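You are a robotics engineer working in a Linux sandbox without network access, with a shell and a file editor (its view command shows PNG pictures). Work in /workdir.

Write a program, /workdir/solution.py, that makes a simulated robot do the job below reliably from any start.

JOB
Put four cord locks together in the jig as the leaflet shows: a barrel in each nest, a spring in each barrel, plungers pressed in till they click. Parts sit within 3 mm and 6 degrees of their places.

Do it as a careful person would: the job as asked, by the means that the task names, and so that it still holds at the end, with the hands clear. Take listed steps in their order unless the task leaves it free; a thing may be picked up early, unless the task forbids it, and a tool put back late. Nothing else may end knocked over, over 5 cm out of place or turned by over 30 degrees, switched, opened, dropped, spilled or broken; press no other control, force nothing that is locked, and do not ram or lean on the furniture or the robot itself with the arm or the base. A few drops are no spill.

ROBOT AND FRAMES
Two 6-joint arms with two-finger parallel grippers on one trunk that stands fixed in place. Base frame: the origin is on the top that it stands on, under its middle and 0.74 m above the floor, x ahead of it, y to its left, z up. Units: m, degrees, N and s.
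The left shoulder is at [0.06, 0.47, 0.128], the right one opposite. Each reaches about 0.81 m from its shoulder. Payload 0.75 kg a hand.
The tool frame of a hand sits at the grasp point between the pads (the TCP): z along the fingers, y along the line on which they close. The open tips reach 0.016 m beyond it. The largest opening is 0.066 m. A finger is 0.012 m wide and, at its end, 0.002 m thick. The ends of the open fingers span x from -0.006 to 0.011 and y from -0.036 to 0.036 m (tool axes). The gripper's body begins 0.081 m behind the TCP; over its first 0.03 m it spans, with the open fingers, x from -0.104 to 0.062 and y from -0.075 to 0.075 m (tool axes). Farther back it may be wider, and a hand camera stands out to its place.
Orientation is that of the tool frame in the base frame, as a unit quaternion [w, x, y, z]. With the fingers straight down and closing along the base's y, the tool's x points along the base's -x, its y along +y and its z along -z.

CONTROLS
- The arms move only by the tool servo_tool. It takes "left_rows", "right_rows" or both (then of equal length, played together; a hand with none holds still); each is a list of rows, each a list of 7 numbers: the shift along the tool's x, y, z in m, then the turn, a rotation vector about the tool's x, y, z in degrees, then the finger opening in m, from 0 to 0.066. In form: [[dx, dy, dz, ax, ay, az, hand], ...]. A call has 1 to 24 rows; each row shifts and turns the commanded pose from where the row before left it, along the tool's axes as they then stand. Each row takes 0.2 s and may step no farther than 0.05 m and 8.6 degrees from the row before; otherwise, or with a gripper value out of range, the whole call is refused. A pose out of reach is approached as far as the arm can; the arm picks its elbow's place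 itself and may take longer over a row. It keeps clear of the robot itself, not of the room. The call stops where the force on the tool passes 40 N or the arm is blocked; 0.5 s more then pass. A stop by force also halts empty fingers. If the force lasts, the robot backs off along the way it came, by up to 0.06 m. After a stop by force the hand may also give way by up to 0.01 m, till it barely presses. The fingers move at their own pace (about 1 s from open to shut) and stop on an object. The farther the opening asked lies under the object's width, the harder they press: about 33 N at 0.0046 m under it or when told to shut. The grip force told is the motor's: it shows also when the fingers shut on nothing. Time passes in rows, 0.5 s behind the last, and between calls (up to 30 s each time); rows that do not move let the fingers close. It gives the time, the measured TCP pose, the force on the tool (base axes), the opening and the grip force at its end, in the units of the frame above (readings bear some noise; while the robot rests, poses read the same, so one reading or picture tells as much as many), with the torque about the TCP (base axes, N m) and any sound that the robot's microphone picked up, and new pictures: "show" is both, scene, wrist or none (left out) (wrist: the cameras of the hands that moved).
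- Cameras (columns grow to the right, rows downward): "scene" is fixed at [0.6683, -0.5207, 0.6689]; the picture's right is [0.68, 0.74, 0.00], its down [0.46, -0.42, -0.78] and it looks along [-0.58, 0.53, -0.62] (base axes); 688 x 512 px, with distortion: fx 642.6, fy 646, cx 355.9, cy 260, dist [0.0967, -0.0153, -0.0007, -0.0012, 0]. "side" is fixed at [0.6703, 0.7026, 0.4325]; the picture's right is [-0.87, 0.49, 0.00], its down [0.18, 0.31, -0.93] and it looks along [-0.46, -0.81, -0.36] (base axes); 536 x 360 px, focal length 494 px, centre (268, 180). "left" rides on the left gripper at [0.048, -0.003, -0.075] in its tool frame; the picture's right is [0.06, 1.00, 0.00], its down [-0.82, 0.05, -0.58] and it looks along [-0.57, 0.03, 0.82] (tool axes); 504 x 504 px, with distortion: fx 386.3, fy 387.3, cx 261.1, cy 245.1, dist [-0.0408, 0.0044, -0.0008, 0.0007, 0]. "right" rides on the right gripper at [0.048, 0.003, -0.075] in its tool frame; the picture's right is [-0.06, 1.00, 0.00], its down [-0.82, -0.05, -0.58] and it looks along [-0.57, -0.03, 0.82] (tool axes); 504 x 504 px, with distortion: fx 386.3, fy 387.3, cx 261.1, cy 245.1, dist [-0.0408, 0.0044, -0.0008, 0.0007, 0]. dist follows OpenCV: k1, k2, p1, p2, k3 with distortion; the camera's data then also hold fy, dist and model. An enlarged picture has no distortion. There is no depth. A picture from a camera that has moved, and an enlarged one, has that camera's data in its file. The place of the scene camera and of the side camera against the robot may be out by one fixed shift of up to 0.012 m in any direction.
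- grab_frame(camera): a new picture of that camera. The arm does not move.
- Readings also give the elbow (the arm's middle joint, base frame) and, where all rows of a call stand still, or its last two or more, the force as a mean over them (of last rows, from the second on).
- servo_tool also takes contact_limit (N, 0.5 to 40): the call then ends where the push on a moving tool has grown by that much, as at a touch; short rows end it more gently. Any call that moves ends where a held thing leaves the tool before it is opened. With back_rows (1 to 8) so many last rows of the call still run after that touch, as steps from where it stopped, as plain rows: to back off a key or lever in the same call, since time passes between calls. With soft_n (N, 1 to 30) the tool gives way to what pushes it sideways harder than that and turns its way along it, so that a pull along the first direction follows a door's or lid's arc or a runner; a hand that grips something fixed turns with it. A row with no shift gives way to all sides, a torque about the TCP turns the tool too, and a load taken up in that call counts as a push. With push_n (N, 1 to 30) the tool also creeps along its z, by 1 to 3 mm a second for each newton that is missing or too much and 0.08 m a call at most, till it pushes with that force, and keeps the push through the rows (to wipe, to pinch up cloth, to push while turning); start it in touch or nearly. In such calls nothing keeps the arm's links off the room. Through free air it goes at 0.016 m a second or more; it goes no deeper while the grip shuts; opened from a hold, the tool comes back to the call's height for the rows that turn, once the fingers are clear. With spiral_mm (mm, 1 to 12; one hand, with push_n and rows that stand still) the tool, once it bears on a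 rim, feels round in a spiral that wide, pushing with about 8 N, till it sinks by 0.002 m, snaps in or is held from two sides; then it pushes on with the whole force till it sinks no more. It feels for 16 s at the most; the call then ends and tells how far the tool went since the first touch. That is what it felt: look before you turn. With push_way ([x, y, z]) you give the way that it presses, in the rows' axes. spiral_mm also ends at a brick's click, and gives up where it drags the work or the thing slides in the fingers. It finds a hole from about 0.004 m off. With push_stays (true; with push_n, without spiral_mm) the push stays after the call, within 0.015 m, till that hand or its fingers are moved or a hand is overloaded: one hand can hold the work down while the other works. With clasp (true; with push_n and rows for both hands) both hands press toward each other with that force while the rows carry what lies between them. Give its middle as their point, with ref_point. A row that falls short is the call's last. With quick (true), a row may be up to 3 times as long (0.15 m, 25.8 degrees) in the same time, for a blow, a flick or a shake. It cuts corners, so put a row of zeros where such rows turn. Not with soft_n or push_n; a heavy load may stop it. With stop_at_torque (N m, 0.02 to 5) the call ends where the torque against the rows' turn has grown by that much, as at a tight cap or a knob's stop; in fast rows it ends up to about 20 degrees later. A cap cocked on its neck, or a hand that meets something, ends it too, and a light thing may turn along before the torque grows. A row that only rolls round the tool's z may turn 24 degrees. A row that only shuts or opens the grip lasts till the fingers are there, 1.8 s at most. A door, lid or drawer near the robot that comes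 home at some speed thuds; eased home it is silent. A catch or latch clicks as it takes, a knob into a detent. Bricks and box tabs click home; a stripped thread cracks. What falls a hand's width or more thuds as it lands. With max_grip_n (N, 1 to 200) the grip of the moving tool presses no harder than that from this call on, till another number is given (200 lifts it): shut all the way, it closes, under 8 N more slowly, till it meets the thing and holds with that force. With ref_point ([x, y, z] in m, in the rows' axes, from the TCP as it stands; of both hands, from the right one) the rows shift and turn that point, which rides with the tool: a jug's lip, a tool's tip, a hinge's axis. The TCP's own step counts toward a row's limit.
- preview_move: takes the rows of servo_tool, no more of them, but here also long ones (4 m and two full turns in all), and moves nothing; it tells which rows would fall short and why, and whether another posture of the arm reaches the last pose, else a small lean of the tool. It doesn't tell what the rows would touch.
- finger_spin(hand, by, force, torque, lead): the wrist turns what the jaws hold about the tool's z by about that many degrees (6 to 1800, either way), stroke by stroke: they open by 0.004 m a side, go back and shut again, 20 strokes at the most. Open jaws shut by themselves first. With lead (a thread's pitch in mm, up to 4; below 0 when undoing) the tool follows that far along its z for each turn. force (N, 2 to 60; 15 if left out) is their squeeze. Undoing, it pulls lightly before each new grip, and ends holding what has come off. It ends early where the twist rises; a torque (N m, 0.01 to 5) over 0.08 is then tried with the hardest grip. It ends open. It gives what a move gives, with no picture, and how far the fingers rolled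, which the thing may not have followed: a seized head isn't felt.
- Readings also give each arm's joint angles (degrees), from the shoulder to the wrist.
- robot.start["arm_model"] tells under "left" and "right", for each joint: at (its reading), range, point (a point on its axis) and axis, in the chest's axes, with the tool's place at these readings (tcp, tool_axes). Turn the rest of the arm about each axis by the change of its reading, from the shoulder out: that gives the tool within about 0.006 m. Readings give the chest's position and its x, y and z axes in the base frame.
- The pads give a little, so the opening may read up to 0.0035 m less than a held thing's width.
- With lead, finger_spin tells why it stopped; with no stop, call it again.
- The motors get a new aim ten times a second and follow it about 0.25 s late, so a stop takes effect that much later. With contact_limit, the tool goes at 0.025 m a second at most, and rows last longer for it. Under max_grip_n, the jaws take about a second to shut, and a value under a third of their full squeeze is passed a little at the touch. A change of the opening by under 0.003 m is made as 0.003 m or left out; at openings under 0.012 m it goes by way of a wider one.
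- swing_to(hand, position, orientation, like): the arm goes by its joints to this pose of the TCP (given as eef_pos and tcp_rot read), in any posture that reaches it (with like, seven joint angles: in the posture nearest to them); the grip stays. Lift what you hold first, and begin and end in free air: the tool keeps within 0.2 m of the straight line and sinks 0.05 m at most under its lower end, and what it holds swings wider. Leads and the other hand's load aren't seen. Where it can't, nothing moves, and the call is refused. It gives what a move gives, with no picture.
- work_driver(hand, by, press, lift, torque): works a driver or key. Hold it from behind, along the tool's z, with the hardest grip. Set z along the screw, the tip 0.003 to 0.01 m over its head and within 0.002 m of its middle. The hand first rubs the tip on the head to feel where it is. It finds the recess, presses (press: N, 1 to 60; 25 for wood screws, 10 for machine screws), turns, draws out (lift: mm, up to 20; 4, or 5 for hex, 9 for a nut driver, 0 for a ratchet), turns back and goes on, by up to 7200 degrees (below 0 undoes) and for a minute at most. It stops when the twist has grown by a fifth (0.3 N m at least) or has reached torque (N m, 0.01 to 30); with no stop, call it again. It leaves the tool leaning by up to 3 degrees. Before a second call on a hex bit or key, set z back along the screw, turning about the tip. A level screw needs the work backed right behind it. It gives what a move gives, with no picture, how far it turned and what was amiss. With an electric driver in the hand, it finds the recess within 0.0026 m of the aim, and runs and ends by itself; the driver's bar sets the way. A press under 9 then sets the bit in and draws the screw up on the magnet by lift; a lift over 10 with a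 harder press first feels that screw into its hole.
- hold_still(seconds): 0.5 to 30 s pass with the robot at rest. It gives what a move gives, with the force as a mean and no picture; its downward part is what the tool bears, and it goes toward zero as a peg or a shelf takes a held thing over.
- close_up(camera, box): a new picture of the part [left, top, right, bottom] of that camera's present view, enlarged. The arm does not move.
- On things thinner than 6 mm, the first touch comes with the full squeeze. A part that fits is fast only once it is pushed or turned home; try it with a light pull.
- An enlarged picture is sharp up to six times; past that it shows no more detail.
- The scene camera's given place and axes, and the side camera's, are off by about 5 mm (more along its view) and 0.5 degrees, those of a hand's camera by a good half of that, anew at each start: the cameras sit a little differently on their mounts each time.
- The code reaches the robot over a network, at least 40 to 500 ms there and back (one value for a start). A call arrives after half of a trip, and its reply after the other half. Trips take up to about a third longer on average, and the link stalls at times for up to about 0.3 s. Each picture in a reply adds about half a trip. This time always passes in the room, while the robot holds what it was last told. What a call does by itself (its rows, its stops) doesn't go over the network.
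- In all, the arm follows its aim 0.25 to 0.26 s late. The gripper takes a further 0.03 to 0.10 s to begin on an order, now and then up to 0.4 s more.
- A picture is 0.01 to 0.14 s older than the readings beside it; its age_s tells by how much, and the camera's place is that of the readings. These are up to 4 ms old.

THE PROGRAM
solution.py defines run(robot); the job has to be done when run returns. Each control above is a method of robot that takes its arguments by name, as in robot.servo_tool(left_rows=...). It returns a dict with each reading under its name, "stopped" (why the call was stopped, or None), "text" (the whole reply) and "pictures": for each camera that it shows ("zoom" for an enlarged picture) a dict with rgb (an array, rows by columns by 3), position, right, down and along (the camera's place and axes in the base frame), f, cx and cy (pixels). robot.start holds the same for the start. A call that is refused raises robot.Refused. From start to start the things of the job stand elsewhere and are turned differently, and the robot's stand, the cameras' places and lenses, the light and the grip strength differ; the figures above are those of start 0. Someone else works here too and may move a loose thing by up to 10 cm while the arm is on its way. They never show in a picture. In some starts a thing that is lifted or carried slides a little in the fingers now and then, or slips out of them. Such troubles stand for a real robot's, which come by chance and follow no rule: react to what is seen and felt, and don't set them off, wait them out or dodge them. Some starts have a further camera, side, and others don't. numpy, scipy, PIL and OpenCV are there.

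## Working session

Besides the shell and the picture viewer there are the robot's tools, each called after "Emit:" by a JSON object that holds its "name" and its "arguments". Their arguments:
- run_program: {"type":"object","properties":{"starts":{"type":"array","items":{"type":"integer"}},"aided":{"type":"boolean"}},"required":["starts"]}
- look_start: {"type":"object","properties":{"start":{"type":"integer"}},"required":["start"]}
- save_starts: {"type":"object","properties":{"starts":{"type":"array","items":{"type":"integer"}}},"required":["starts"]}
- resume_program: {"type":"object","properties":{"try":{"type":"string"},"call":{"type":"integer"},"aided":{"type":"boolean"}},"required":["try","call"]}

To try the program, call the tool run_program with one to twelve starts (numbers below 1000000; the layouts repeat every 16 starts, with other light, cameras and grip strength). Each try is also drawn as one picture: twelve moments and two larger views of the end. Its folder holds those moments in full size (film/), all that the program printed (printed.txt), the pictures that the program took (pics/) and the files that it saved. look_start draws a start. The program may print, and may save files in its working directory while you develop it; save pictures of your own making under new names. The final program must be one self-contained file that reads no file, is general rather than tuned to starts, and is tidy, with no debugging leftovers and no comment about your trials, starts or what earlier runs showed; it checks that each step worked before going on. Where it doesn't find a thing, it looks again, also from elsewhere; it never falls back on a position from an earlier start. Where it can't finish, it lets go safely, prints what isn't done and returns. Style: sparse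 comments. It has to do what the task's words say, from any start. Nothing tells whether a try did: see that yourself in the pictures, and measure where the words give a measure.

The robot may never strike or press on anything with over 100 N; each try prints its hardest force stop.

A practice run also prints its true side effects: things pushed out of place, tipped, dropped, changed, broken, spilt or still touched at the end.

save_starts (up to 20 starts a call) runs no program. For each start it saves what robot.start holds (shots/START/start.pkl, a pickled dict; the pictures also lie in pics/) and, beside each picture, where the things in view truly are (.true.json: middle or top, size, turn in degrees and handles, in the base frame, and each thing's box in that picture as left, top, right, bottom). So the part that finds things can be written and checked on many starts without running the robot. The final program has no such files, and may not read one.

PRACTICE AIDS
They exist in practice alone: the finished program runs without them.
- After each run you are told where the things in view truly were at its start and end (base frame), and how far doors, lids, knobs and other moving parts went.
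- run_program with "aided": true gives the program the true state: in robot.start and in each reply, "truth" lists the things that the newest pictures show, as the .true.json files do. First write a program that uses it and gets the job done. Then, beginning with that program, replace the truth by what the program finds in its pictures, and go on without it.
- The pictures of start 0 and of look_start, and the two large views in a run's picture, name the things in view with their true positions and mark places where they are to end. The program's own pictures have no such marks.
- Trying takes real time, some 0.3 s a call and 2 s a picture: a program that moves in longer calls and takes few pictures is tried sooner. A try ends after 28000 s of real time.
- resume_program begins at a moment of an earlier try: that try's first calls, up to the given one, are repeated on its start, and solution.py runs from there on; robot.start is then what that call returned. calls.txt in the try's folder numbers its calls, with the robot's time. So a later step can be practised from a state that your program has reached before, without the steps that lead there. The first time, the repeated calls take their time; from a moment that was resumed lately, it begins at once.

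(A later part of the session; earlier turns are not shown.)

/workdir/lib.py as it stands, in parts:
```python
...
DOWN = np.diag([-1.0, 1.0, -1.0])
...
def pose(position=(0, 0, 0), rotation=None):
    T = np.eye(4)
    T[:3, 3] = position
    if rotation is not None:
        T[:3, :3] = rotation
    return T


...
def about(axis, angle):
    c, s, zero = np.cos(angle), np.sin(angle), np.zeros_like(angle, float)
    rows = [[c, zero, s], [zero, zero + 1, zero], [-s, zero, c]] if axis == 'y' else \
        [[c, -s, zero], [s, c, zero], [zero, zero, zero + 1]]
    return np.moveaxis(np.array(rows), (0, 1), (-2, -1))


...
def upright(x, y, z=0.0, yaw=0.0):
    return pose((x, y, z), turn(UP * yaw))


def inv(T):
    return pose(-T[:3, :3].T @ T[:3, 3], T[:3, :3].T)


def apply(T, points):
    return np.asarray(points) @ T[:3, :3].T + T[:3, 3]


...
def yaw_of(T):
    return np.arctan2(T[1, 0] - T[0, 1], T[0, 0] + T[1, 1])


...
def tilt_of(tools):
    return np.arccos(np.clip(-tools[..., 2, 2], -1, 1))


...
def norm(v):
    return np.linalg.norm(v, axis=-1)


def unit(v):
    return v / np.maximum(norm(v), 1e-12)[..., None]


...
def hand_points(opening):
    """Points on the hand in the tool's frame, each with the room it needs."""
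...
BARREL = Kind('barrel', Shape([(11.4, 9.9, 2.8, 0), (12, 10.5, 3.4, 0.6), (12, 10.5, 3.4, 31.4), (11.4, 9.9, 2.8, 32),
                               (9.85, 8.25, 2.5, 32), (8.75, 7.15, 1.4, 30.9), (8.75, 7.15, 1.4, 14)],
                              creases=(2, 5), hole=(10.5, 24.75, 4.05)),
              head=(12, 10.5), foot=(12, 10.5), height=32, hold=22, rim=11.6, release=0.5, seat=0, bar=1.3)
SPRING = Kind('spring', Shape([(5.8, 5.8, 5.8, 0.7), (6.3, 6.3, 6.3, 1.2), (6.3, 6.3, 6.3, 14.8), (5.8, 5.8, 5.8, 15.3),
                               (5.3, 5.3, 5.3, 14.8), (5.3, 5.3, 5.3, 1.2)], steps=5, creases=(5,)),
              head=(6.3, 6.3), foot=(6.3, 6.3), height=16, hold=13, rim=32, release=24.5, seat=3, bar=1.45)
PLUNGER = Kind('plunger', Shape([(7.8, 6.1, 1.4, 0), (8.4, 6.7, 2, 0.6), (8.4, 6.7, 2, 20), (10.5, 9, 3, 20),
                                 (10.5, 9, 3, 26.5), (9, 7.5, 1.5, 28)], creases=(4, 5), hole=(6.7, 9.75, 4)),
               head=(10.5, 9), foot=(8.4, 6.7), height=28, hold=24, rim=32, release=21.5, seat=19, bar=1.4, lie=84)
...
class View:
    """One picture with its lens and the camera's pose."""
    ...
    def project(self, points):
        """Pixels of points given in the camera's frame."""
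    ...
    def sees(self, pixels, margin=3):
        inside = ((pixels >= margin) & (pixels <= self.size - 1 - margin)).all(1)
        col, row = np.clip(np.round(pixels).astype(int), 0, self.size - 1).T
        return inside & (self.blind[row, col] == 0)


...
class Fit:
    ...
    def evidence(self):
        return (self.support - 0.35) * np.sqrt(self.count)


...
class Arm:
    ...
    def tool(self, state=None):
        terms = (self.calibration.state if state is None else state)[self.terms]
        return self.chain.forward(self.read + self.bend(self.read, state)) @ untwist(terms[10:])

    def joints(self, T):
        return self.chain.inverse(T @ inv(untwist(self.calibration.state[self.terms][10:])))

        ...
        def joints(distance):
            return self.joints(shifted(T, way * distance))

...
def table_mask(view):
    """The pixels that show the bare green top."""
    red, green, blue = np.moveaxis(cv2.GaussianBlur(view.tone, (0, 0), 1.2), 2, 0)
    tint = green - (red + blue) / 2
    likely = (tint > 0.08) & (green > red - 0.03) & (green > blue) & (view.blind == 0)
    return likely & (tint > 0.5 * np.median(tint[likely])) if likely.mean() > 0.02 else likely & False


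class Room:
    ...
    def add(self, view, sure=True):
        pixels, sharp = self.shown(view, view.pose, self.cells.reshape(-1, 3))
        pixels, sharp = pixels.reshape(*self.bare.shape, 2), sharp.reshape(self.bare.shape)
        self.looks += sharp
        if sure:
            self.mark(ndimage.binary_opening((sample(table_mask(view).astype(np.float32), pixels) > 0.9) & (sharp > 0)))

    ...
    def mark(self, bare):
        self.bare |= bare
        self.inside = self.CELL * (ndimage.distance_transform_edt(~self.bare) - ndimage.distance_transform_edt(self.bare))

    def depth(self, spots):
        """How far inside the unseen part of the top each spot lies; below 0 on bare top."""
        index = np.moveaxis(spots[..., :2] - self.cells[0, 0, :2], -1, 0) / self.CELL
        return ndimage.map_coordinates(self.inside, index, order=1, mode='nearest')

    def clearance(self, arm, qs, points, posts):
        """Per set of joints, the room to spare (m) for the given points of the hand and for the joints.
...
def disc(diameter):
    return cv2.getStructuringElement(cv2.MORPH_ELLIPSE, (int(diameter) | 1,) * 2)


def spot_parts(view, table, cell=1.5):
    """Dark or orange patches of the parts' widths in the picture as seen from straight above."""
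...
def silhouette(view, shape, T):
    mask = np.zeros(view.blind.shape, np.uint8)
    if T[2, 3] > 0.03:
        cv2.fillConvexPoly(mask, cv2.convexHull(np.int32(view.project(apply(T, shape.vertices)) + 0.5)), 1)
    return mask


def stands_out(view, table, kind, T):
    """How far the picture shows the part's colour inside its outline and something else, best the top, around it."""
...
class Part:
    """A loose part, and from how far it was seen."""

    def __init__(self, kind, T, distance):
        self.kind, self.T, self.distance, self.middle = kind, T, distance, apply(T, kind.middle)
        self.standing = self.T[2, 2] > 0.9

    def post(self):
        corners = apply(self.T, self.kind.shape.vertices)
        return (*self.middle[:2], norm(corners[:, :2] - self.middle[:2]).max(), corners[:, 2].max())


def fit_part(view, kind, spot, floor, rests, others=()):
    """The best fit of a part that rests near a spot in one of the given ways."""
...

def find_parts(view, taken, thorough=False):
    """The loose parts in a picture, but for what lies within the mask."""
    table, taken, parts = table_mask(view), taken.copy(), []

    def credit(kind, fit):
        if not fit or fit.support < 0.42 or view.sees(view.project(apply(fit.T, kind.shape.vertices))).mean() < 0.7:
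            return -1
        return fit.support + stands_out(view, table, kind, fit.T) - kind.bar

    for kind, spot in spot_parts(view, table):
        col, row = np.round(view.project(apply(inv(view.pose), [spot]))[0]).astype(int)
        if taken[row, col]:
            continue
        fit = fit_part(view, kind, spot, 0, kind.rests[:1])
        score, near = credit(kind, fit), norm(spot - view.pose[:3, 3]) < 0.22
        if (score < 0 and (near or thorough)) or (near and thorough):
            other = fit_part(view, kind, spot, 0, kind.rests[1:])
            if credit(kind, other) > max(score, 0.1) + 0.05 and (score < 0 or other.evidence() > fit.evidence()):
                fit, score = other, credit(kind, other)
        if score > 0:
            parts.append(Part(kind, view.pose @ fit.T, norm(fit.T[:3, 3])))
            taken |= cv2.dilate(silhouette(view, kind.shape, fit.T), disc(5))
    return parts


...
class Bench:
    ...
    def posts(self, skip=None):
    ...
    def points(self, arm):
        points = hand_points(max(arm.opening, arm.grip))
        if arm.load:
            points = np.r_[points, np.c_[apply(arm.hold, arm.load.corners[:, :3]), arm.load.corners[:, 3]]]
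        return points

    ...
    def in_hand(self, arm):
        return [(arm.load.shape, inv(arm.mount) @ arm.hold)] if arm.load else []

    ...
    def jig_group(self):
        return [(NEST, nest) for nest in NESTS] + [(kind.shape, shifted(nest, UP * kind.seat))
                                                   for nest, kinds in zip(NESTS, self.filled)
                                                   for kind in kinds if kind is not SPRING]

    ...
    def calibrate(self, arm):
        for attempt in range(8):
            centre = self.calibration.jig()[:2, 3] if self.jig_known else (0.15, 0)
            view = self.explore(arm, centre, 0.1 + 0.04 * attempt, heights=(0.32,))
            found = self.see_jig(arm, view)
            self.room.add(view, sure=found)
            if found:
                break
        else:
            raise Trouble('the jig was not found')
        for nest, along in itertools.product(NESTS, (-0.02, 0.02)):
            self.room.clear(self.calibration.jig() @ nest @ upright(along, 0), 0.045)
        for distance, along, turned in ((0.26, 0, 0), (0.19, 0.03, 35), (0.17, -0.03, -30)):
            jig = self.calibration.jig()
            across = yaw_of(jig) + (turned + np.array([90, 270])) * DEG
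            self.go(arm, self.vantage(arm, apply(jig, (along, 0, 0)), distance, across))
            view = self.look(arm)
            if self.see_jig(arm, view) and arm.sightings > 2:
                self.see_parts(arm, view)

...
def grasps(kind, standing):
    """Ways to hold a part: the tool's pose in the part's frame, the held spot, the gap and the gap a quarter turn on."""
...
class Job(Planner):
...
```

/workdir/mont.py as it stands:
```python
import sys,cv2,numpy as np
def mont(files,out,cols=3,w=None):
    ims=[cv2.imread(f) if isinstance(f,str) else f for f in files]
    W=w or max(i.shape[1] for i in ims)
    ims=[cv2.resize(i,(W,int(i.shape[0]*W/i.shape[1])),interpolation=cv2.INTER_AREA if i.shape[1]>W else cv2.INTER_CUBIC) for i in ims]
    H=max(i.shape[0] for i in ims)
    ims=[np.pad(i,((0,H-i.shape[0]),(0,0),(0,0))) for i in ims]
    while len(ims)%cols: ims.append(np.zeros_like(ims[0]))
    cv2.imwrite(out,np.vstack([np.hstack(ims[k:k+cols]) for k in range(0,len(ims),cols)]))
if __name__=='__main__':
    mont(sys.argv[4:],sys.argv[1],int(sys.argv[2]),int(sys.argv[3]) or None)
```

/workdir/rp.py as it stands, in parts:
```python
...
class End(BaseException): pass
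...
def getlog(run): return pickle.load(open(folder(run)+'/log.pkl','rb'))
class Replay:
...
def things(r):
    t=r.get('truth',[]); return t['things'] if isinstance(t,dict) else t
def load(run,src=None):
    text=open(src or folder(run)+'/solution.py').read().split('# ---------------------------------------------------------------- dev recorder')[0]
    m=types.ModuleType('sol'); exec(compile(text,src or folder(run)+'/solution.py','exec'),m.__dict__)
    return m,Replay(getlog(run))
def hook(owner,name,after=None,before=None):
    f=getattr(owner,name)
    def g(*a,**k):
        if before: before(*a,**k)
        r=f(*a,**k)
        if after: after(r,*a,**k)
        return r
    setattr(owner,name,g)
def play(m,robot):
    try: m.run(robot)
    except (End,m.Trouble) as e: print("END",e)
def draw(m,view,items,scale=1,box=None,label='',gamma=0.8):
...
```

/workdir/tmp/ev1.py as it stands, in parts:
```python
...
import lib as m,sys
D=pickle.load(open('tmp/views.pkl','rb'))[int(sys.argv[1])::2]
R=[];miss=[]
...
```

```bash
cd /workdir && cat > tmp/hov.py <<'E'
from rp import *
import sys
ims=[]
for spec in sys.argv[1:]:
    run,lim=spec.split(':')
    m,robot=load(run); m.note=lambda *a:None
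    st={'n':0}
    def bef(s,spot):
        arm=[a for a in s.arms if not a.parked][0]
        v=s.view; T=m.inv(v.pose)@m.pose(spot-m.BARREL.middle)
        ims.append(draw(m,v,[([(m.BARREL.shape,np.eye(4))],T)],1,None,'%s %d\n%s'%(run,robot.n,spot)))
        pickle.dump((robot.last['pictures'][arm.name],v.pose,v.blind,spot),open('tmp/hov_%d.pkl'%len(ims),'wb'))
        print(run,robot.n,spot,m.tilt_of(arm.tool())/m.DEG,arm.q/m.DEG)
        st['n']+=1
        if st['n']>=int(lim): raise End('enough')
    hook(m.Job,'forget',before=bef)
    play(m,robot)
mont(ims,'tmp/o.png',3,504)
E
OMP_NUM_THREADS=1 ./py tmp/hov.py 014_start1:1 014_start4:2
```

```text
014_start1 165 [0.09 0.28 0.02] 16.013103670437076 [ -89.55    1.12  121.31    6.34   72.65 -161.02]
END enough
014_start4 193 [0.09 0.35 0.02] 45.747242728070816 [-70.55  20.24 114.32  -2.03  90.98  -1.97]
014_start4 203 [0.09 0.34 0.02] 45.806096219606175 [-70.63  20.22 114.4   -2.    90.99  -2.05]
END enough
```

```bash
cd /workdir && cat > tmp/van.py <<'E'
from rp import *
import sys
ims=[]
for run in sys.argv[1:]:
    m,robot=load(run); m.note=lambda *a:None
    jobs=[]; hook(m.Job,'__init__',after=lambda r,s,*a:jobs.append(s))
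    args=[]; hook(m.Bench,'vantage',before=lambda *a,**k:args.append(a))
    play(m,robot); j=jobs[0]; room=j.room
    _,arm,aim,distance,yaws=args[-1]
    print(run,len(args),arm.name,aim,distance)
    for yaw in yaws:
      for tilt in np.array([0,-15,15,30,45])*m.DEG:
        spot=m.apply(arm.mount,m.unit(np.array([0,-0.3,1]))*distance); R=m.about('z',yaw)@m.DOWN@m.about('y',-tilt)
        T=m.pose(aim-R@spot,R); q=arm.joints(T); pts=j.points(arm)
        at=m.apply(T,pts[:,:3]); x,y,z=at.T
        foot=np.stack([x-np.sign(x-0.06)*z/room.STEEP,y],-1)
        g=np.maximum(-np.minimum(room.depth(at),room.depth(foot)),z-room.TALL)-pts[:,3]
        print(int(yaw/m.DEG),int(tilt/m.DEG),T[:3,3],q/m.DEG,(room.clearance(arm,[q],pts,j.posts())*1000).round(), (g.min()*1000).round(), at[g.argmin()])
    im=np.where(room.bare[...,None],(60,160,60),(40,40,40)).astype(np.uint8)
    ims.append(cv2.resize(im,(600,477),interpolation=cv2.INTER_NEAREST)); ims.append(cv2.resize(j.view.rgb[...,::-1],(477,477)))
cv2.imwrite('tmp/o2.png',np.vstack([np.hstack(ims[i:i+2]) for i in range(0,len(ims),2)]))
E
OMP_NUM_THREADS=1 ./py tmp/van.py 014_start0 014_start5
```

```text
END no clear place to look from
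014_start0 3 left [ 0.12 -0.02  0.01] 0.17
149 0 [ 0.13 -0.02  0.1 ] [-81.57  41.31  60.34   0.06  78.4  129.21] [-18.] -17.0 [ 0.09 -0.08  0.18]
149 -14 [ 0.11 -0.01  0.1 ] [-88.91  33.23  75.13  14.18  64.34 116.52] [-27.] -27.0 [ 0.09 -0.08  0.18]
149 14 [ 0.15 -0.03  0.09] [-75.53  53.69  40.83 -10.5   96.18 135.12] [-5.] -5.0 [ 0.17 -0.13  0.2 ]
149 29 [ 0.17 -0.04  0.08] [-70.89  77.98   0.   -22.71 123.7  130.84] [-67.] -16.0 [ 0.19 -0.14  0.13]
149 45 [ 0.18 -0.05  0.07] [-67.54  82.92   0.   -33.75 130.53 128.72] [-67.] -18.0 [ 0.19 -0.14  0.12]
329 0 [ 0.12 -0.02  0.1 ] [-83.46  40.46  61.77  -0.06  77.73 -52.65] [-27.] -27.0 [ 0.08 -0.08  0.18]
329 -14 [ 0.14 -0.03  0.1 ] [-77.15  52.08  43.   -10.91  95.26 -46.38] [-26.] -26.0 [ 0.09 -0.09  0.18]
329 14 [ 0.1  -0.01  0.09] [-90.97  33.17  76.03  14.43  63.9  -65.76] [-22.] -22.0 [ 0.07 -0.08  0.18]
329 29 [0.08 0.   0.08] [-99.09  30.26  86.98  34.1   55.84 -86.11] [-11.] -1.0 [ 0.06 -0.04  0.1 ]
329 45 [0.06 0.01 0.07] [-106.81   32.11   94.63   55.9    55.9  -110.18] [-27.] -4.0 [-0.08  0.1   0.18]
END no clear place to look from
014_start5 2 left [0.12 0.08 0.01] 0.19
214 0 [0.14 0.09 0.12] [-78.71  20.54  88.18  -0.02  71.3   66.8 ] [-12.] -12.0 [0.06 0.13 0.2 ]
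214 -14 [0.11 0.07 0.12] [-88.61  27.75  79.16  12.64  81.64  54.11] [-0.] -0.0 [0.07 0.13 0.24]
214 14 [0.16 0.1  0.11] [-67.28  17.29  95.5  -16.25  65.01  84.85] [-16.] -16.0 [0.14 0.18 0.23]
214 29 [0.18 0.12 0.1 ] [-55.84  18.85 100.71 -33.63  64.58 105.56] [-38.] -38.0 [0.3  0.11 0.18]
214 45 [0.2  0.13 0.08] [-46.13  25.21 103.42 -48.17  69.45 124.58] [-84.] -84.0 [0.33 0.13 0.14]
394 0 [0.11 0.07 0.12] [ -82.45   23.01   84.73    0.02   72.25 -116.95] [-5.] -5.0 [0.06 0.1  0.16]
394 -14 [0.14 0.08 0.12] [-71.47  18.21  92.71 -15.83  65.69 -99.85] [-9.] -8.0 [0.15 0.18 0.23]
394 14 [0.09 0.05 0.11] [ -91.55   31.37   75.16   12.2    82.59 -128.59] [-1.] -1.0 [0.07 0.11 0.16]
394 29 [0.07 0.04 0.1 ] [ -98.41   42.22   64.24   21.58   94.64 -135.19] [-20.] 4.0 [ 0.07 -0.05  0.14]
394 45 [0.05 0.03 0.08] [-103.23   54.78   52.07   29.89  107.2  -137.62] [-33.] -33.0 [ 0.01 -0.1   0.14]
```

View /workdir/tmp/o.png

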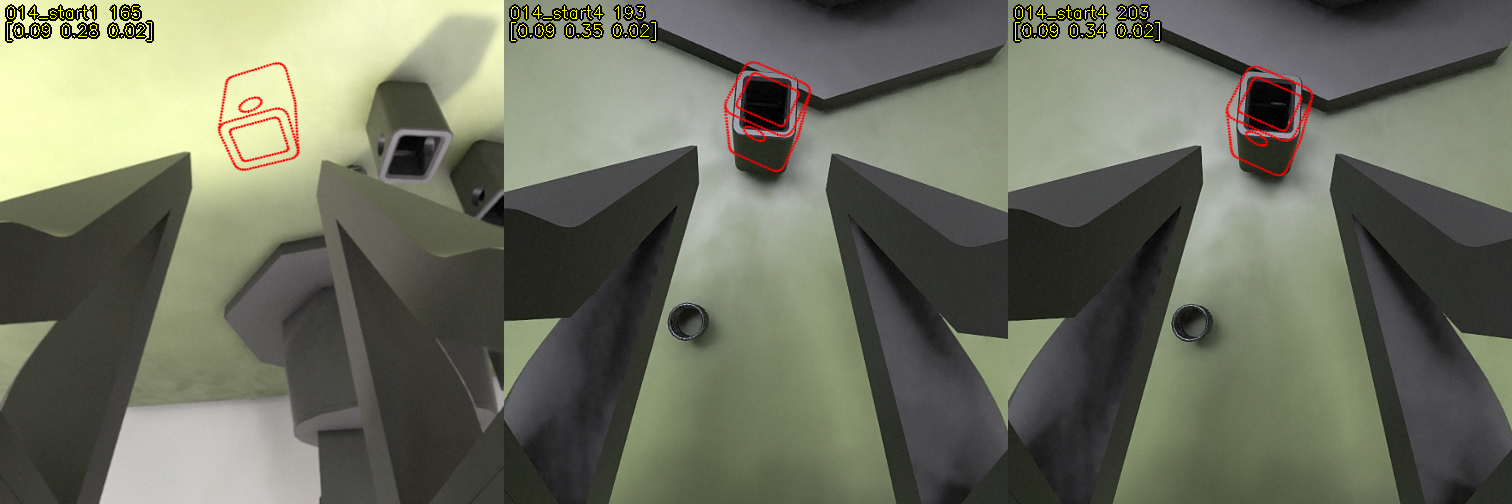

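View /workdir/tmp/o2.png

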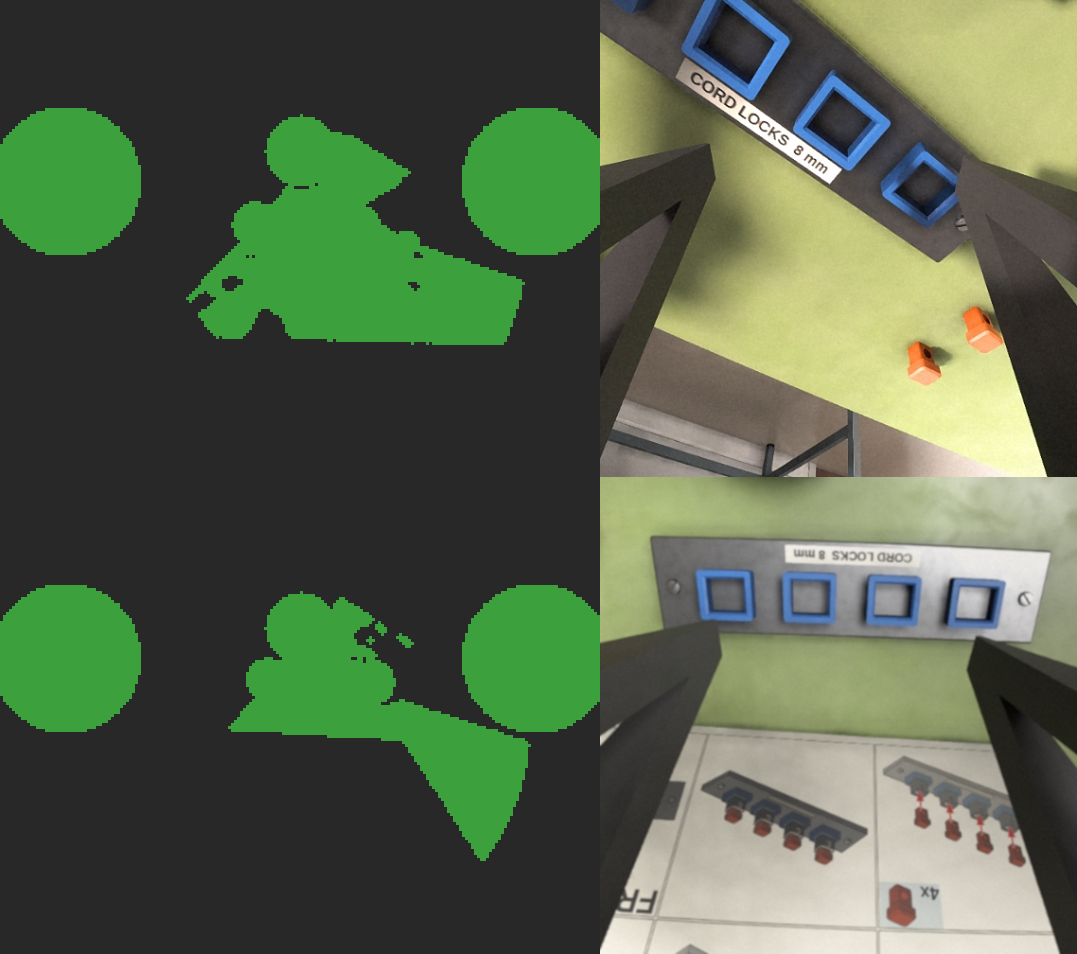

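```bash
cd /workdir && cat > tmp/hunt.py <<'E'
from rp import *
import sys
run=sys.argv[1]; lo,hi=int(sys.argv[2]),int(sys.argv[3]); spot=np.array(eval(sys.argv[4]))
ims=[]
m,robot=load(run); m.note=lambda *a:None
robot.log=robot.log[:hi]
def aft(r,s,arm,view,thorough=False):
    if robot.n<lo: return
    T=m.inv(view.pose)@m.pose(spot)
    px=view.project(T[None,:3,3])
    near=[(p.kind.name,round(m.norm(p.middle[:2]-spot[:2])*1000),p.standing) for p in s.parts if m.norm(p.middle[:2]-spot[:2])<0.03]
    print(robot.n,arm.name,px[0].round(),view.sees(px)[0],round(m.norm(T[:3,3]),2),near,thorough)
    if view.sees(px)[0] and T[2,3]>0:
        im=draw(m,view,[([(m.BARREL.shape,np.eye(4))],T)],1,None,str(robot.n))
        t=m.table_mask(view); im2=im.copy(); im2[t]=(255,0,255)
        u,v=np.clip(px[0].astype(int),80,424); ims.append(np.vstack([view.rgb[v-80:v+80,u-80:u+80,::-1],im2[v-80:v+80,u-80:u+80]]))
        cv2.putText(ims[-1],str(robot.n),(2,12),0,0.5,(0,255,255))
        pickle.dump((robot.last['pictures'][arm.name],view.pose,view.blind),open('tmp/hunt_%d.pkl'%robot.n,'wb'))
hook(m.Bench,'see_parts',after=aft)
play(m,robot)
cv2.imwrite('tmp/o.png',np.hstack(ims[:10]))
E
OMP_NUM_THREADS=1 ./py tmp/hunt.py 014_start1 160 290 "(0.034,0.299,0)"
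```

```text
165 left [403. 105.] True 0.17 [('barrel', 3, np.False_)] False
170 left [364. 183.] False 0.17 [('spring', 13, np.False_)] False
212 left [299. -59.] False 0.31 [('spring', 13, np.False_)] False
215 left [378.  76.] True 0.43 [('spring', 13, np.False_)] False
218 left [287. 235.] True 0.33 [('spring', 13, np.False_)] False
221 left [533. 230.] False 0.41 [('spring', 13, np.False_)] False
232 right [ 825. -322.] False 0.52 [('spring', 13, np.False_)] False
245 left [161. 212.] False 0.33 [('spring', 13, np.False_)] True
248 left [156. 395.] True 0.37 [('spring', 13, np.False_)] True
253 left [ 20. 186.] True 0.48 [('spring', 13, np.False_)] True
258 left [  1. 263.] False 0.36 [('spring', 13, np.False_)] True
265 right [-298. -319.] False 0.69 [('spring', 13, np.False_)] True
270 left [586. 126.] False 0.38 [('spring', 13, np.False_)] True
277 left [64. 98.] True 0.32 [('spring', 13, np.False_)] True
280 left [163. 212.] False 0.33 [('spring', 13, np.False_)] True
283 left [261. 581.] False 0.53 [('spring', 13, np.False_)] True
END log ends
```

View /workdir/tmp/o.png

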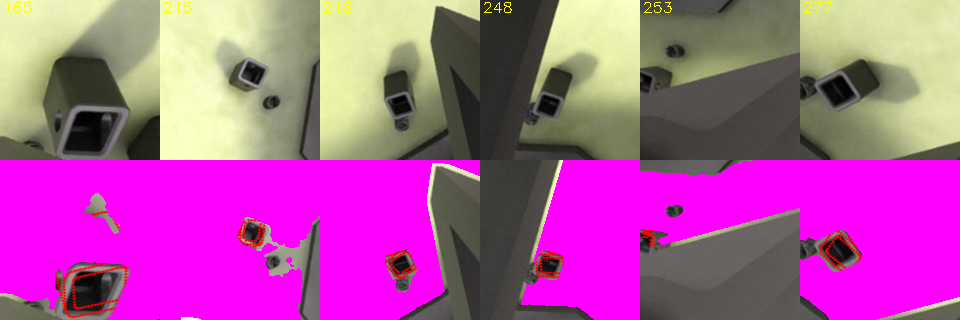

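```bash
cd /workdir && cat > tmp/collect.py <<'E'
from rp import *
import sys,os
os.makedirs('tmp/vs',exist_ok=True)
for run in sys.argv[1:]:
    m,robot=load(run); m.note=lambda *a:None
    D=[]
    def bef(s,arm,view,*a,**k):
        jig=m.inv(view.pose)@s.calibration.jig(); taken=np.zeros_like(view.blind)
        for shape,T in [(shape,jig@place) for shape,place in s.jig_group()]+s.in_hand(arm): taken|=m.silhouette(view,shape,T)
        D.append(dict(run=run,n=robot.n,pic=robot.log[robot.n][2]['pictures'][arm.name],final=view.pose.copy(),blind=np.packbits(view.blind),taken=np.packbits(cv2.dilate(taken,m.disc(7))),
                      truth=things(robot.last),known=[(p.kind.name,p.T.copy(),p.distance) for p in s.parts],jig=s.calibration.jig()))
    hook(m.Bench,'see_parts',before=bef)
    try: play(m,robot)
    except Exception as e: print('ERR',e)
    print(run,len(D),robot.n,len(robot.log)); pickle.dump(D,open(f'tmp/vs/{run}.pkl','wb'))
E
export OMP_NUM_THREADS=1; (./py tmp/collect.py 014_start1 014_start4 011_start0 011_start1 011_start5 > tmp/c1.txt 2>&1 &) 
cat > tmp/mast.py <<'E'
from rp import *
m,robot=load('014_start2'); m.note=lambda *a:None
def bef(s,kind,number,attempt):
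    if kind is m.PLUNGER and number==0 and attempt==3:
        pickle.dump(dict(bare=s.room.bare,looks=s.room.looks,state=s.calibration.state,parts=[(p.kind.name,p.T) for p in s.parts],barred=[a.barred for a in s.arms],read=[a.read for a in s.arms]),open('tmp/mast.pkl','wb')); raise End('ok')
hook(m.Job,'step',before=bef)
play(m,robot)
E
./py tmp/mast.py; cat tmp/t.py
```

```text
END ok
from rp import *
import sys
import lib as m
from multiprocessing import Pool
m.note=lambda *a:None
L=pickle.load(open('tmp/layouts.pkl','rb'))
def setup(k):
    robot=Replay(getlog('011_start5')[:1]); job=m.Job(robot); B=k in (1,2,4,5,8,9,12)
    job.calibration.state[-3:]=(0.124,0.04,np.pi/2) if B else (0.126,0.01,np.pi/2); job.jig_known=True
    x,y=job.room.cells[...,0],job.room.cells[...,1]
    bare=((x>-0.1)&(x<0.45) if B else (x>-0.2)&(x<0.34))&(abs(y)<0.42)
    leaf=[t for t in L[k] if t['name']=='leaflet'] or [dict(centre=(0.38,0) if B else (-0.19,0),yaw=90)]
    p=m.apply(m.inv(m.upright(*leaf[0]['centre'][:2],0,leaf[0]['yaw']*m.DEG)),job.room.cells)
    job.room.mark(bare&~((abs(p[...,0])<0.21)&(abs(p[...,1])<0.097)))
    K={'barrel':m.BARREL,'spring':m.SPRING,'plunger':m.PLUNGER}
    job.parts=[m.Part(K[t['name'].split()[-1]],m.upright(*t['centre'][:2],0,t['yaw']*m.DEG),0.2) for t in L[k] if t['name'].split()[-1] in K]
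    return job
def one(k):
    job=setup(k); out=[]
    for kind in (m.BARREL,m.SPRING,m.PLUNGER):
        supply=np.mean([p.middle for p in job.parts if p.kind is kind],axis=0)
        for number in np.argsort([-m.norm((job.calibration.jig()@n)[:3,3]-supply) for n in m.NESTS]):
            number=int(number); ps=[p for p in job.parts if p.kind is kind]
            if not ps: continue
            plans=[job.plan(p,number,job.arms,0) for p in ps]; pl=min(plans,key=lambda p:p.cost)
            if not pl.arm: out.append('%s NONE %s'%(kind.name[0],[(p.middle[:2]*1000).round() for p in ps])); job.parts=[p for p in job.parts if p not in ps]; continue
            nc=job.to_nest(pl.arm,kind,pl.grasp[None],pl.width,number)[1].min()
            if pl.cost>4: out.append('%s%d%s(%d,%d) %.1f/%.1f t%d'%(kind.name[0],number,pl.arm.name[0],*pl.part.middle[:2]*1000,pl.cost-min(nc,8),nc,round(m.tilt_of(pl.grasp)/m.DEG)*np.sign((pl.part.T@pl.grasp)[2,0])))
            job.parts.remove(pl.part); job.filled[number].append(kind)
    return k,out
if __name__=='__main__':
    for k,out in Pool(2).map(one,[int(a) for a in sys.argv[1:]] or range(16)): print(k,' | '.join(out))
```

```bash
cd /workdir && export OMP_NUM_THREADS=1; (./py tmp/collect.py 014_start2 011_start2 011_start11 011_start14 009_start3 > tmp/c2.txt 2>&1 &) ; cat > tmp/mast2.py <<'E'
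from rp import *
import lib as m
m.note=lambda *a:None
d=pickle.load(open('tmp/mast.pkl','rb'))
job=m.Job(Replay(getlog('014_start2')[:1])); job.calibration.state=d['state']; job.jig_known=True; job.room.bare[:]=False; job.room.mark(d['bare'])
K={'barrel':m.BARREL,'spring':m.SPRING,'plunger':m.PLUNGER}
job.parts=[m.Part(K[k],T,0.2) for k,T in d['parts']]; job.filled=[[m.BARREL,m.SPRING]]+[[m.BARREL,m.SPRING,m.PLUNGER]]*3
print([(p.kind.name,p.middle*1000,m.yaw_of(p.T)/m.DEG,p.standing) for p in job.parts]); print(d['barred'], d['state'][16:22]/m.DEG)
part=[p for p in job.parts if p.kind is m.PLUNGER][0]; arm=job.arms[1]; room=job.room
G=m.grasps(m.PLUNGER,True)
for g,w in zip(G[0],G[2]):
    T=part.T@g
    if m.tilt_of(T)>56*m.DEG: continue
    pts=m.hand_points(w+0.012); q=arm.joints(T); at=m.apply(T,pts[:,:3]); x,y,z=at.T
    foot=np.stack([x-np.sign(x-0.06)*z/room.STEEP,y],-1)
    gm=np.maximum(-np.minimum(room.depth(at),room.depth(foot)),z-room.TALL)-pts[:,3]
    b,ax,r=room.MAST; mast=m.norm(np.cross(at-b,ax))-r-pts[:,3]
    tr=np.min([np.maximum(np.hypot(x-a,y-bb)-rr,z-h) for a,bb,rr,h in room.TRUNK],0)-pts[:,3]
    c=room.clearance(arm,[q],pts,job.posts(part))[0]
    if min(mast.min(),tr.min())>-0.012: print('dir',(-T[:3,2]).round(2),'t',round(m.tilt_of(T)/m.DEG),'q',(q/m.DEG).round(),'all %.0f map %.0f mast %.0f trunk %.0f z %.0f'%(c*1e3,gm.min()*1e3,mast.min()*1e3,tr.min()*1e3,(z-pts[:,3]).min()*1e3),at[gm.argmin()])
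im=np.where(room.bare[...,None],(60,160,60),(40,40,40)).astype(np.uint8); cv2.imwrite('tmp/o.png',cv2.resize(im,None,fx=4,fy=4,interpolation=cv2.INTER_NEAREST))
E
./py tmp/mast2.py
```

```text
[('plunger', array([-44.1 , -63.24,  14.32]), np.float64(54.173766052651445), np.True_)]
[[], []] [-0.99 -0.39 -0.29  1.98  1.93 -0.79]
dir [-0.46 -0.64  0.62] t 52 q [127.  30. 112. -76.  51. 131.] all -55 map -54 mast 45 trunk 25 z 17 [-0.16 -0.13  0.08]
dir [-0.42 -0.58  0.69] t 46 q [124.  28. 110. -68.  47. 121.] all -47 map -47 mast 29 trunk 25 z 18 [-0.16 -0.13  0.09]
dir [-0.38 -0.52  0.77] t 40 q [122.  27. 108. -58.  44. 111.] all -39 map -39 mast 15 trunk 25 z 18 [-0.15 -0.12  0.11]
dir [-0.31 -0.43  0.85] t 32 q [118.  26. 105. -45.  43.  96.] all -28 map -27 mast -4 trunk 25 z 18 [-0.15 -0.11  0.12]
dir [ 0.64 -0.46  0.62] t 52 q [  84.   27.  118.   87.   43. -133.] all -28 map 50 mast 19 trunk -2 z 17 [-0.06 -0.08  0.03]
dir [ 0.58 -0.42  0.69] t 46 q [  87.   25.  116.   77.   39. -121.] all -6 map 49 mast 12 trunk -6 z 18 [-0.06 -0.08  0.03]
dir [ 0.52 -0.38  0.77] t 40 q [  89.   24.  113.   65.   36. -107.] all -7 map 49 mast 6 trunk -8 z 18 [-0.06 -0.08  0.02]
dir [ 0.43 -0.31  0.85] t 32 q [ 92.  23. 109.  46.  35. -87.] all -10 map 44 mast -3 trunk -10 z 18 [-0.07 -0.04  0.17]
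dir [ 0.33 -0.24  0.91] t 24 q [ 96.  24. 105.  29.  39. -70.] all -12 map 23 mast -12 trunk -11 z 19 [-0.09 -0.03  0.16]
dir [-0.43  0.31  0.85] t 32 q [113.  51.  62. -16.  95. -29.] all -74 map -74 mast -11 trunk -9 z 19 [-0.19  0.01  0.08]
dir [-0.52  0.38  0.77] t 40 q [114.  56.  55. -19. 103. -29.] all -85 map -86 mast 1 trunk -9 z 19 [-0.19  0.02  0.06]
dir [-0.58  0.42  0.69] t 46 q [115.  61.  50. -22. 110. -29.] all -92 map -93 mast 11 trunk -5 z 8 [-0.2   0.02  0.04]
dir [-0.64  0.46  0.62] t 52 q [116.  65.  44. -25. 116. -30.] all -98 map -98 mast 20 trunk -0 z -8 [-0.2   0.02  0.02]
dir [-0.08 -0.11  0.99] t 8 q [ 108.   29.   94.   -8.   53. -122.] all -16 map -17 mast -4 trunk 7 z 20 [-0.13 -0.15  0.11]
dir [-0.16 -0.22  0.96] t 16 q [ 111.   27.   98.  -18.   48. -111.] all -27 map -28 mast 9 trunk 12 z 20 [-0.14 -0.16  0.09]
dir [-0.24 -0.33  0.91] t 24 q [115.  26. 102. -30.  44. -98.] all -38 map -38 mast 22 trunk 16 z 19 [-0.14 -0.16  0.07]
dir [-0.31 -0.43  0.85] t 32 q [119.  26. 106. -45.  43. -84.] all -47 map -47 mast 36 trunk 22 z 19 [-0.15 -0.17  0.05]
dir [-0.38 -0.52  0.77] t 40 q [122.  27. 109. -58.  44. -68.] all -54 map -54 mast 50 trunk 24 z 19 [-0.15 -0.17  0.03]
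dir [-0.42 -0.58  0.69] t 46 q [125.  28. 111. -68.  47. -58.] all -60 map -60 mast 60 trunk 24 z 7 [-0.16 -0.19  0.04]
dir [-0.46 -0.64  0.62] t 52 q [127.  30. 112. -76.  51. -49.] all -65 map -65 mast 63 trunk 24 z -8 [-0.16 -0.19  0.02]
dir [-0.64  0.46  0.62] t 52 q [115.  65.  45. -25. 116. 150.] all -80 map -79 mast 5 trunk -3 z 17 [-0.21  0.02  0.14]
dir [-0.58  0.42  0.69] t 46 q [115.  60.  51. -22. 110. 151.] all -65 map -63 mast 4 trunk -6 z 18 [-0.2   0.02  0.16]
dir [-0.52  0.38  0.77] t 40 q [114.  56.  56. -20. 104. 151.] all -52 map -51 mast -4 trunk -9 z 18 [-0.17 -0.05  0.11]
dir [ 0.33 -0.24  0.91] t 24 q [ 95.  24. 105.  29.  38. 110.] all -10 map 48 mast -8 trunk -11 z 19 [-0.06 -0.08  0.02]
dir [ 0.43 -0.31  0.85] t 32 q [ 92.  23. 110.  46.  35.  92.] all -8 map 48 mast 2 trunk -8 z 19 [-0.06 -0.08  0.03]
dir [ 0.52 -0.38  0.77] t 40 q [ 89.  24. 114.  65.  36.  72.] all -8 map 48 mast 11 trunk -9 z 19 [-0.06 -0.08  0.03]
dir [ 0.58 -0.42  0.69] t 46 q [ 86.  25. 116.  77.  39.  58.] all -3 map 49 mast 17 trunk -3 z 7 [-0.06 -0.08  0.03]
dir [ 0.64 -0.46  0.62] t 52 q [ 84.  27. 118.  87.  43.  46.] all -28 map 49 mast 21 trunk 1 z -8 [-0.06 -0.08  0.03]
```

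```bash
cd /workdir; sleep 420; cat tmp/c1.txt tmp/c2.txt; ls -la tmp/vs
```

```text
END no barrel could be put into nest 4
014_start1 46 375 376
END no barrel could be put into nest 4
014_start4 45 372 373
011_start0 24 554 555
END no barrel could be put into nest 4
011_start1 31 215 216
END no barrel could be put into nest 3
011_start5 39 216 217
END no plunger could be put into nest 1
014_start2 55 735 736
END no plunger could be put into nest 4
011_start2 44 524 525
011_start11 24 471 472
011_start14 29 485 486
009_start3 33 425 426
total 138036
drwxr-xr-x 2 agent agent     4096 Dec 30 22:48 .
drwxr-xr-x 3 agent agent     4096 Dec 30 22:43 ..
-rw-r--r-- 1 agent agent 12992878 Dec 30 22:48 009_start3.pkl
-rw-r--r-- 1 agent agent 10558572 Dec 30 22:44 011_start0.pkl
-rw-r--r-- 1 agent agent 11530997 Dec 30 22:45 011_start1.pkl
-rw-r--r-- 1 agent agent  9535583 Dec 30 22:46 011_start11.pkl
-rw-r--r-- 1 agent agent 11649117 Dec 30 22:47 011_start14.pkl
-rw-r--r-- 1 agent agent 16067460 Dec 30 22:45 011_start2.pkl
-rw-r--r-- 1 agent agent 14270029 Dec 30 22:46 011_start5.pkl
-rw-r--r-- 1 agent agent 17235607 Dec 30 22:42 014_start1.pkl
-rw-r--r-- 1 agent agent 19959005 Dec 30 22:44 014_start2.pkl
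-rw-r--r-- 1 agent agent 17521427 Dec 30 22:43 014_start4.pkl
```

```bash
cd /workdir && python3 - <<'E'
import re
p='src/f_room.py'; s=open(p).read()
s=s.replace("""    return likely & (tint > 0.5 * np.median(tint[likely])) if likely.mean() > 0.02 else likely & False
""","""    if likely.mean() < 0.02:
        return likely & False
    return likely & (tint > 0.5 * np.median(tint[likely])) & (green > np.median(green[likely]) - 0.7)
""")
open(p,'w').write(s)
p='src/g_parts.py'; s=open(p).read()
s=s.replace('''    """A loose part, and from how far it was seen."""

    def __init__(self, kind, T, distance):
        self.kind, self.T, self.distance, self.middle = kind, T, distance, apply(T, kind.middle)
        self.standing = self.T[2, 2] > 0.9
''','''    """A loose part, from how far it was seen and how surely."""

    def __init__(self, kind, T, distance, score=0):
        self.kind, self.T, self.distance, self.score = kind, T, distance, score
        self.middle, self.standing = apply(T, kind.middle), T[2, 2] > 0.9
''')
i=s.index('def find_parts')
s=s[:i]+'''def find_parts(view, taken, known, thorough):
    """The loose parts in a picture, but for what lies within the mask. A thorough search includes fallen ones."""
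    table, taken, parts = table_mask(view), taken.copy(), []

    def credit(kind, fit):
        if not fit or fit.support < 0.42 or view.sees(view.project(apply(fit.T, kind.shape.vertices))).mean() < 0.7:
            return -1
        return fit.support + stands_out(view, table, kind, fit.T) - kind.bar

    spots = list(spot_parts(view, table)) + [(part.kind, part.middle) for part in known]
    for kind, spot in sorted(spots, key=lambda entry: (PLUNGER, BARREL, SPRING).index(entry[0])):
        ahead = apply(inv(view.pose), [spot])
        col, row = np.round(view.project(ahead)[0]).astype(int)
        if not (ahead[0, 2] > 0.05 and norm(ahead[0]) < 0.47 and view.sees(view.project(ahead))[0]) or taken[row, col]:
            continue
        fit = fit_part(view, kind, spot, 0, kind.rests[:1])
        score = credit(kind, fit)
        if thorough and (score < 0 or norm(ahead[0]) < 0.22):
            other = fit_part(view, kind, spot, 0, kind.rests[1:])
            if credit(kind, other) > max(score, 0.1) + 0.05 and (score < 0 or other.evidence() > fit.evidence()):
                fit, score = other, credit(kind, other)
        if score > 0:
            parts.append(Part(kind, view.pose @ fit.T, norm(fit.T[:3, 3]), score))
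            taken |= cv2.dilate(silhouette(view, kind.shape, fit.T), disc(5))
    return parts
'''
open(p,'w').write(s)
E
./build.sh; cat > tmp/ev3.py <<'E'
from rp import *
import lib as m,sys,collections
from multiprocessing import Pool
K={'barrel':m.BARREL,'spring':m.SPRING,'plunger':m.PLUNGER}
def views():
    D=[]
    for d in pickle.load(open('tmp/views.pkl','rb')):
        d=dict(d); d['old']=1; d['known']=[]; D.append(d)
    for f in sorted(glob.glob('tmp/vs/*.pkl')): D+=pickle.load(open(f,'rb'))[:36]
    return D
def mk(d):
    if 'old' in d:
        v=m.View(d['pic']); v.blind=d['blind']; v.pose=d['final']; taken=np.zeros_like(v.blind)
        for n in m.NESTS: taken|=m.silhouette(v,m.NEST,m.inv(v.pose)@d['jig']@n)
    else:
        v=m.View(dict(d['pic'],rgb=cv2.imdecode(d['pic']['rgb'],1))); un=lambda a:np.unpackbits(a).reshape(504,504)
        v.blind=un(d['blind']); v.pose=d['final']; taken=un(d['taken'])
    return v,taken
def one(i):
    d=D[i]; v,taken=mk(d); R=[];miss=[]
    T=[(t['name'].split()[-1],np.array(t['centre']),t['yaw']) for t in d['truth'] if t['name'].split()[-1] in K and t['centre'][2]<0.0185]
    got=set()
    for p in m.find_parts(v,taken,[m.Part(K[k],t,ds) for k,t,ds in d['known']] if KNOWN else [],THOR):
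        j=int(np.argmin([m.norm(p.middle[:2]-t[1][:2]) for t in T])) if T else None; e=m.norm(p.middle[:2]-T[j][1][:2]) if T else 1
        lab=T[j][0] if e<0.012 else ('near' if e<0.025 else 'none')
        if lab==p.kind.name: got.add(j)
        R.append(dict(i=i,kind=p.kind.name,lab=lab,score=p.score,st=p.standing,e=e,dist=p.distance,T=m.inv(v.pose)@p.T))
    table=m.table_mask(v)
    for j,t in enumerate(T):
        k=K[t[0]]; P=m.inv(v.pose)@m.upright(*t[1][:2],0,t[2]*m.DEG); px=v.project(m.apply(P,k.shape.vertices))
        if j not in got and P[2,3]>0.05 and v.sees(px,8).all() and m.norm(P[:3,3])<0.40:
            f=m.fit_part(v,k,t[1],0,k.rests[:1])
            miss.append(dict(i=i,kind=t[0],T=f.T if f else P,dist=m.norm(P[:3,3]),sup=f.support if f else 0,so=m.stands_out(v,table,k,f.T) if f else 0))
    return R,miss
if __name__=='__main__':
    KNOWN,THOR=int(sys.argv[1]),int(sys.argv[2]); D=views(); t0=time.time()
    out=Pool(2).map(one,range(len(D))); R=sum([o[0] for o in out],[]); M=sum([o[1] for o in out],[])
    pickle.dump((R,M),open('tmp/ev3.pkl','wb'))
    print(time.time()-t0,len(D),'missed',collections.Counter(x['kind'] for x in M)); print(sorted(collections.Counter((x['kind'],x['lab'],bool(x['st'])) for x in R).items()))
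    ims=[]
    for x in [x for x in R if x['kind']!=x['lab'] or not x['st']][:36]+M[:48]:
        v,_=mk(D[x['i']]); ims.append(cv2.resize(draw(m,v,[([(K[x['kind']].shape,np.eye(4))],x['T'])],3,'auto',''),(125,125)))
        cv2.putText(ims[-1],'F %s %.2f %.2f'%(x['kind'][:1],x['score'],x['dist']) if 'score' in x else 'M%s %.2f %.2f %.2f'%(x['kind'][:1],x['sup'],x['so'],x['dist']),(1,11),0,0.37,(0,255,255)); cv2.putText(ims[-1],str(x['i']),(1,121),0,0.37,(0,255,255))
    mont(ims,'tmp/o.png',12,125)
E
OMP_NUM_THREADS=1 ./py tmp/ev3.py 1 0
```

```text
1502 lib.py
149.77913117408752 502 missed Counter({'barrel': 40, 'spring': 16, 'plunger': 11})
[(('barrel', 'barrel', True), 314), (('barrel', 'near', True), 7), (('barrel', 'none', True), 1), (('plunger', 'near', True), 2), (('plunger', 'plunger', True), 293), (('spring', 'barrel', True), 3), (('spring', 'near', True), 13), (('spring', 'none', True), 1), (('spring', 'spring', True), 411)]
```

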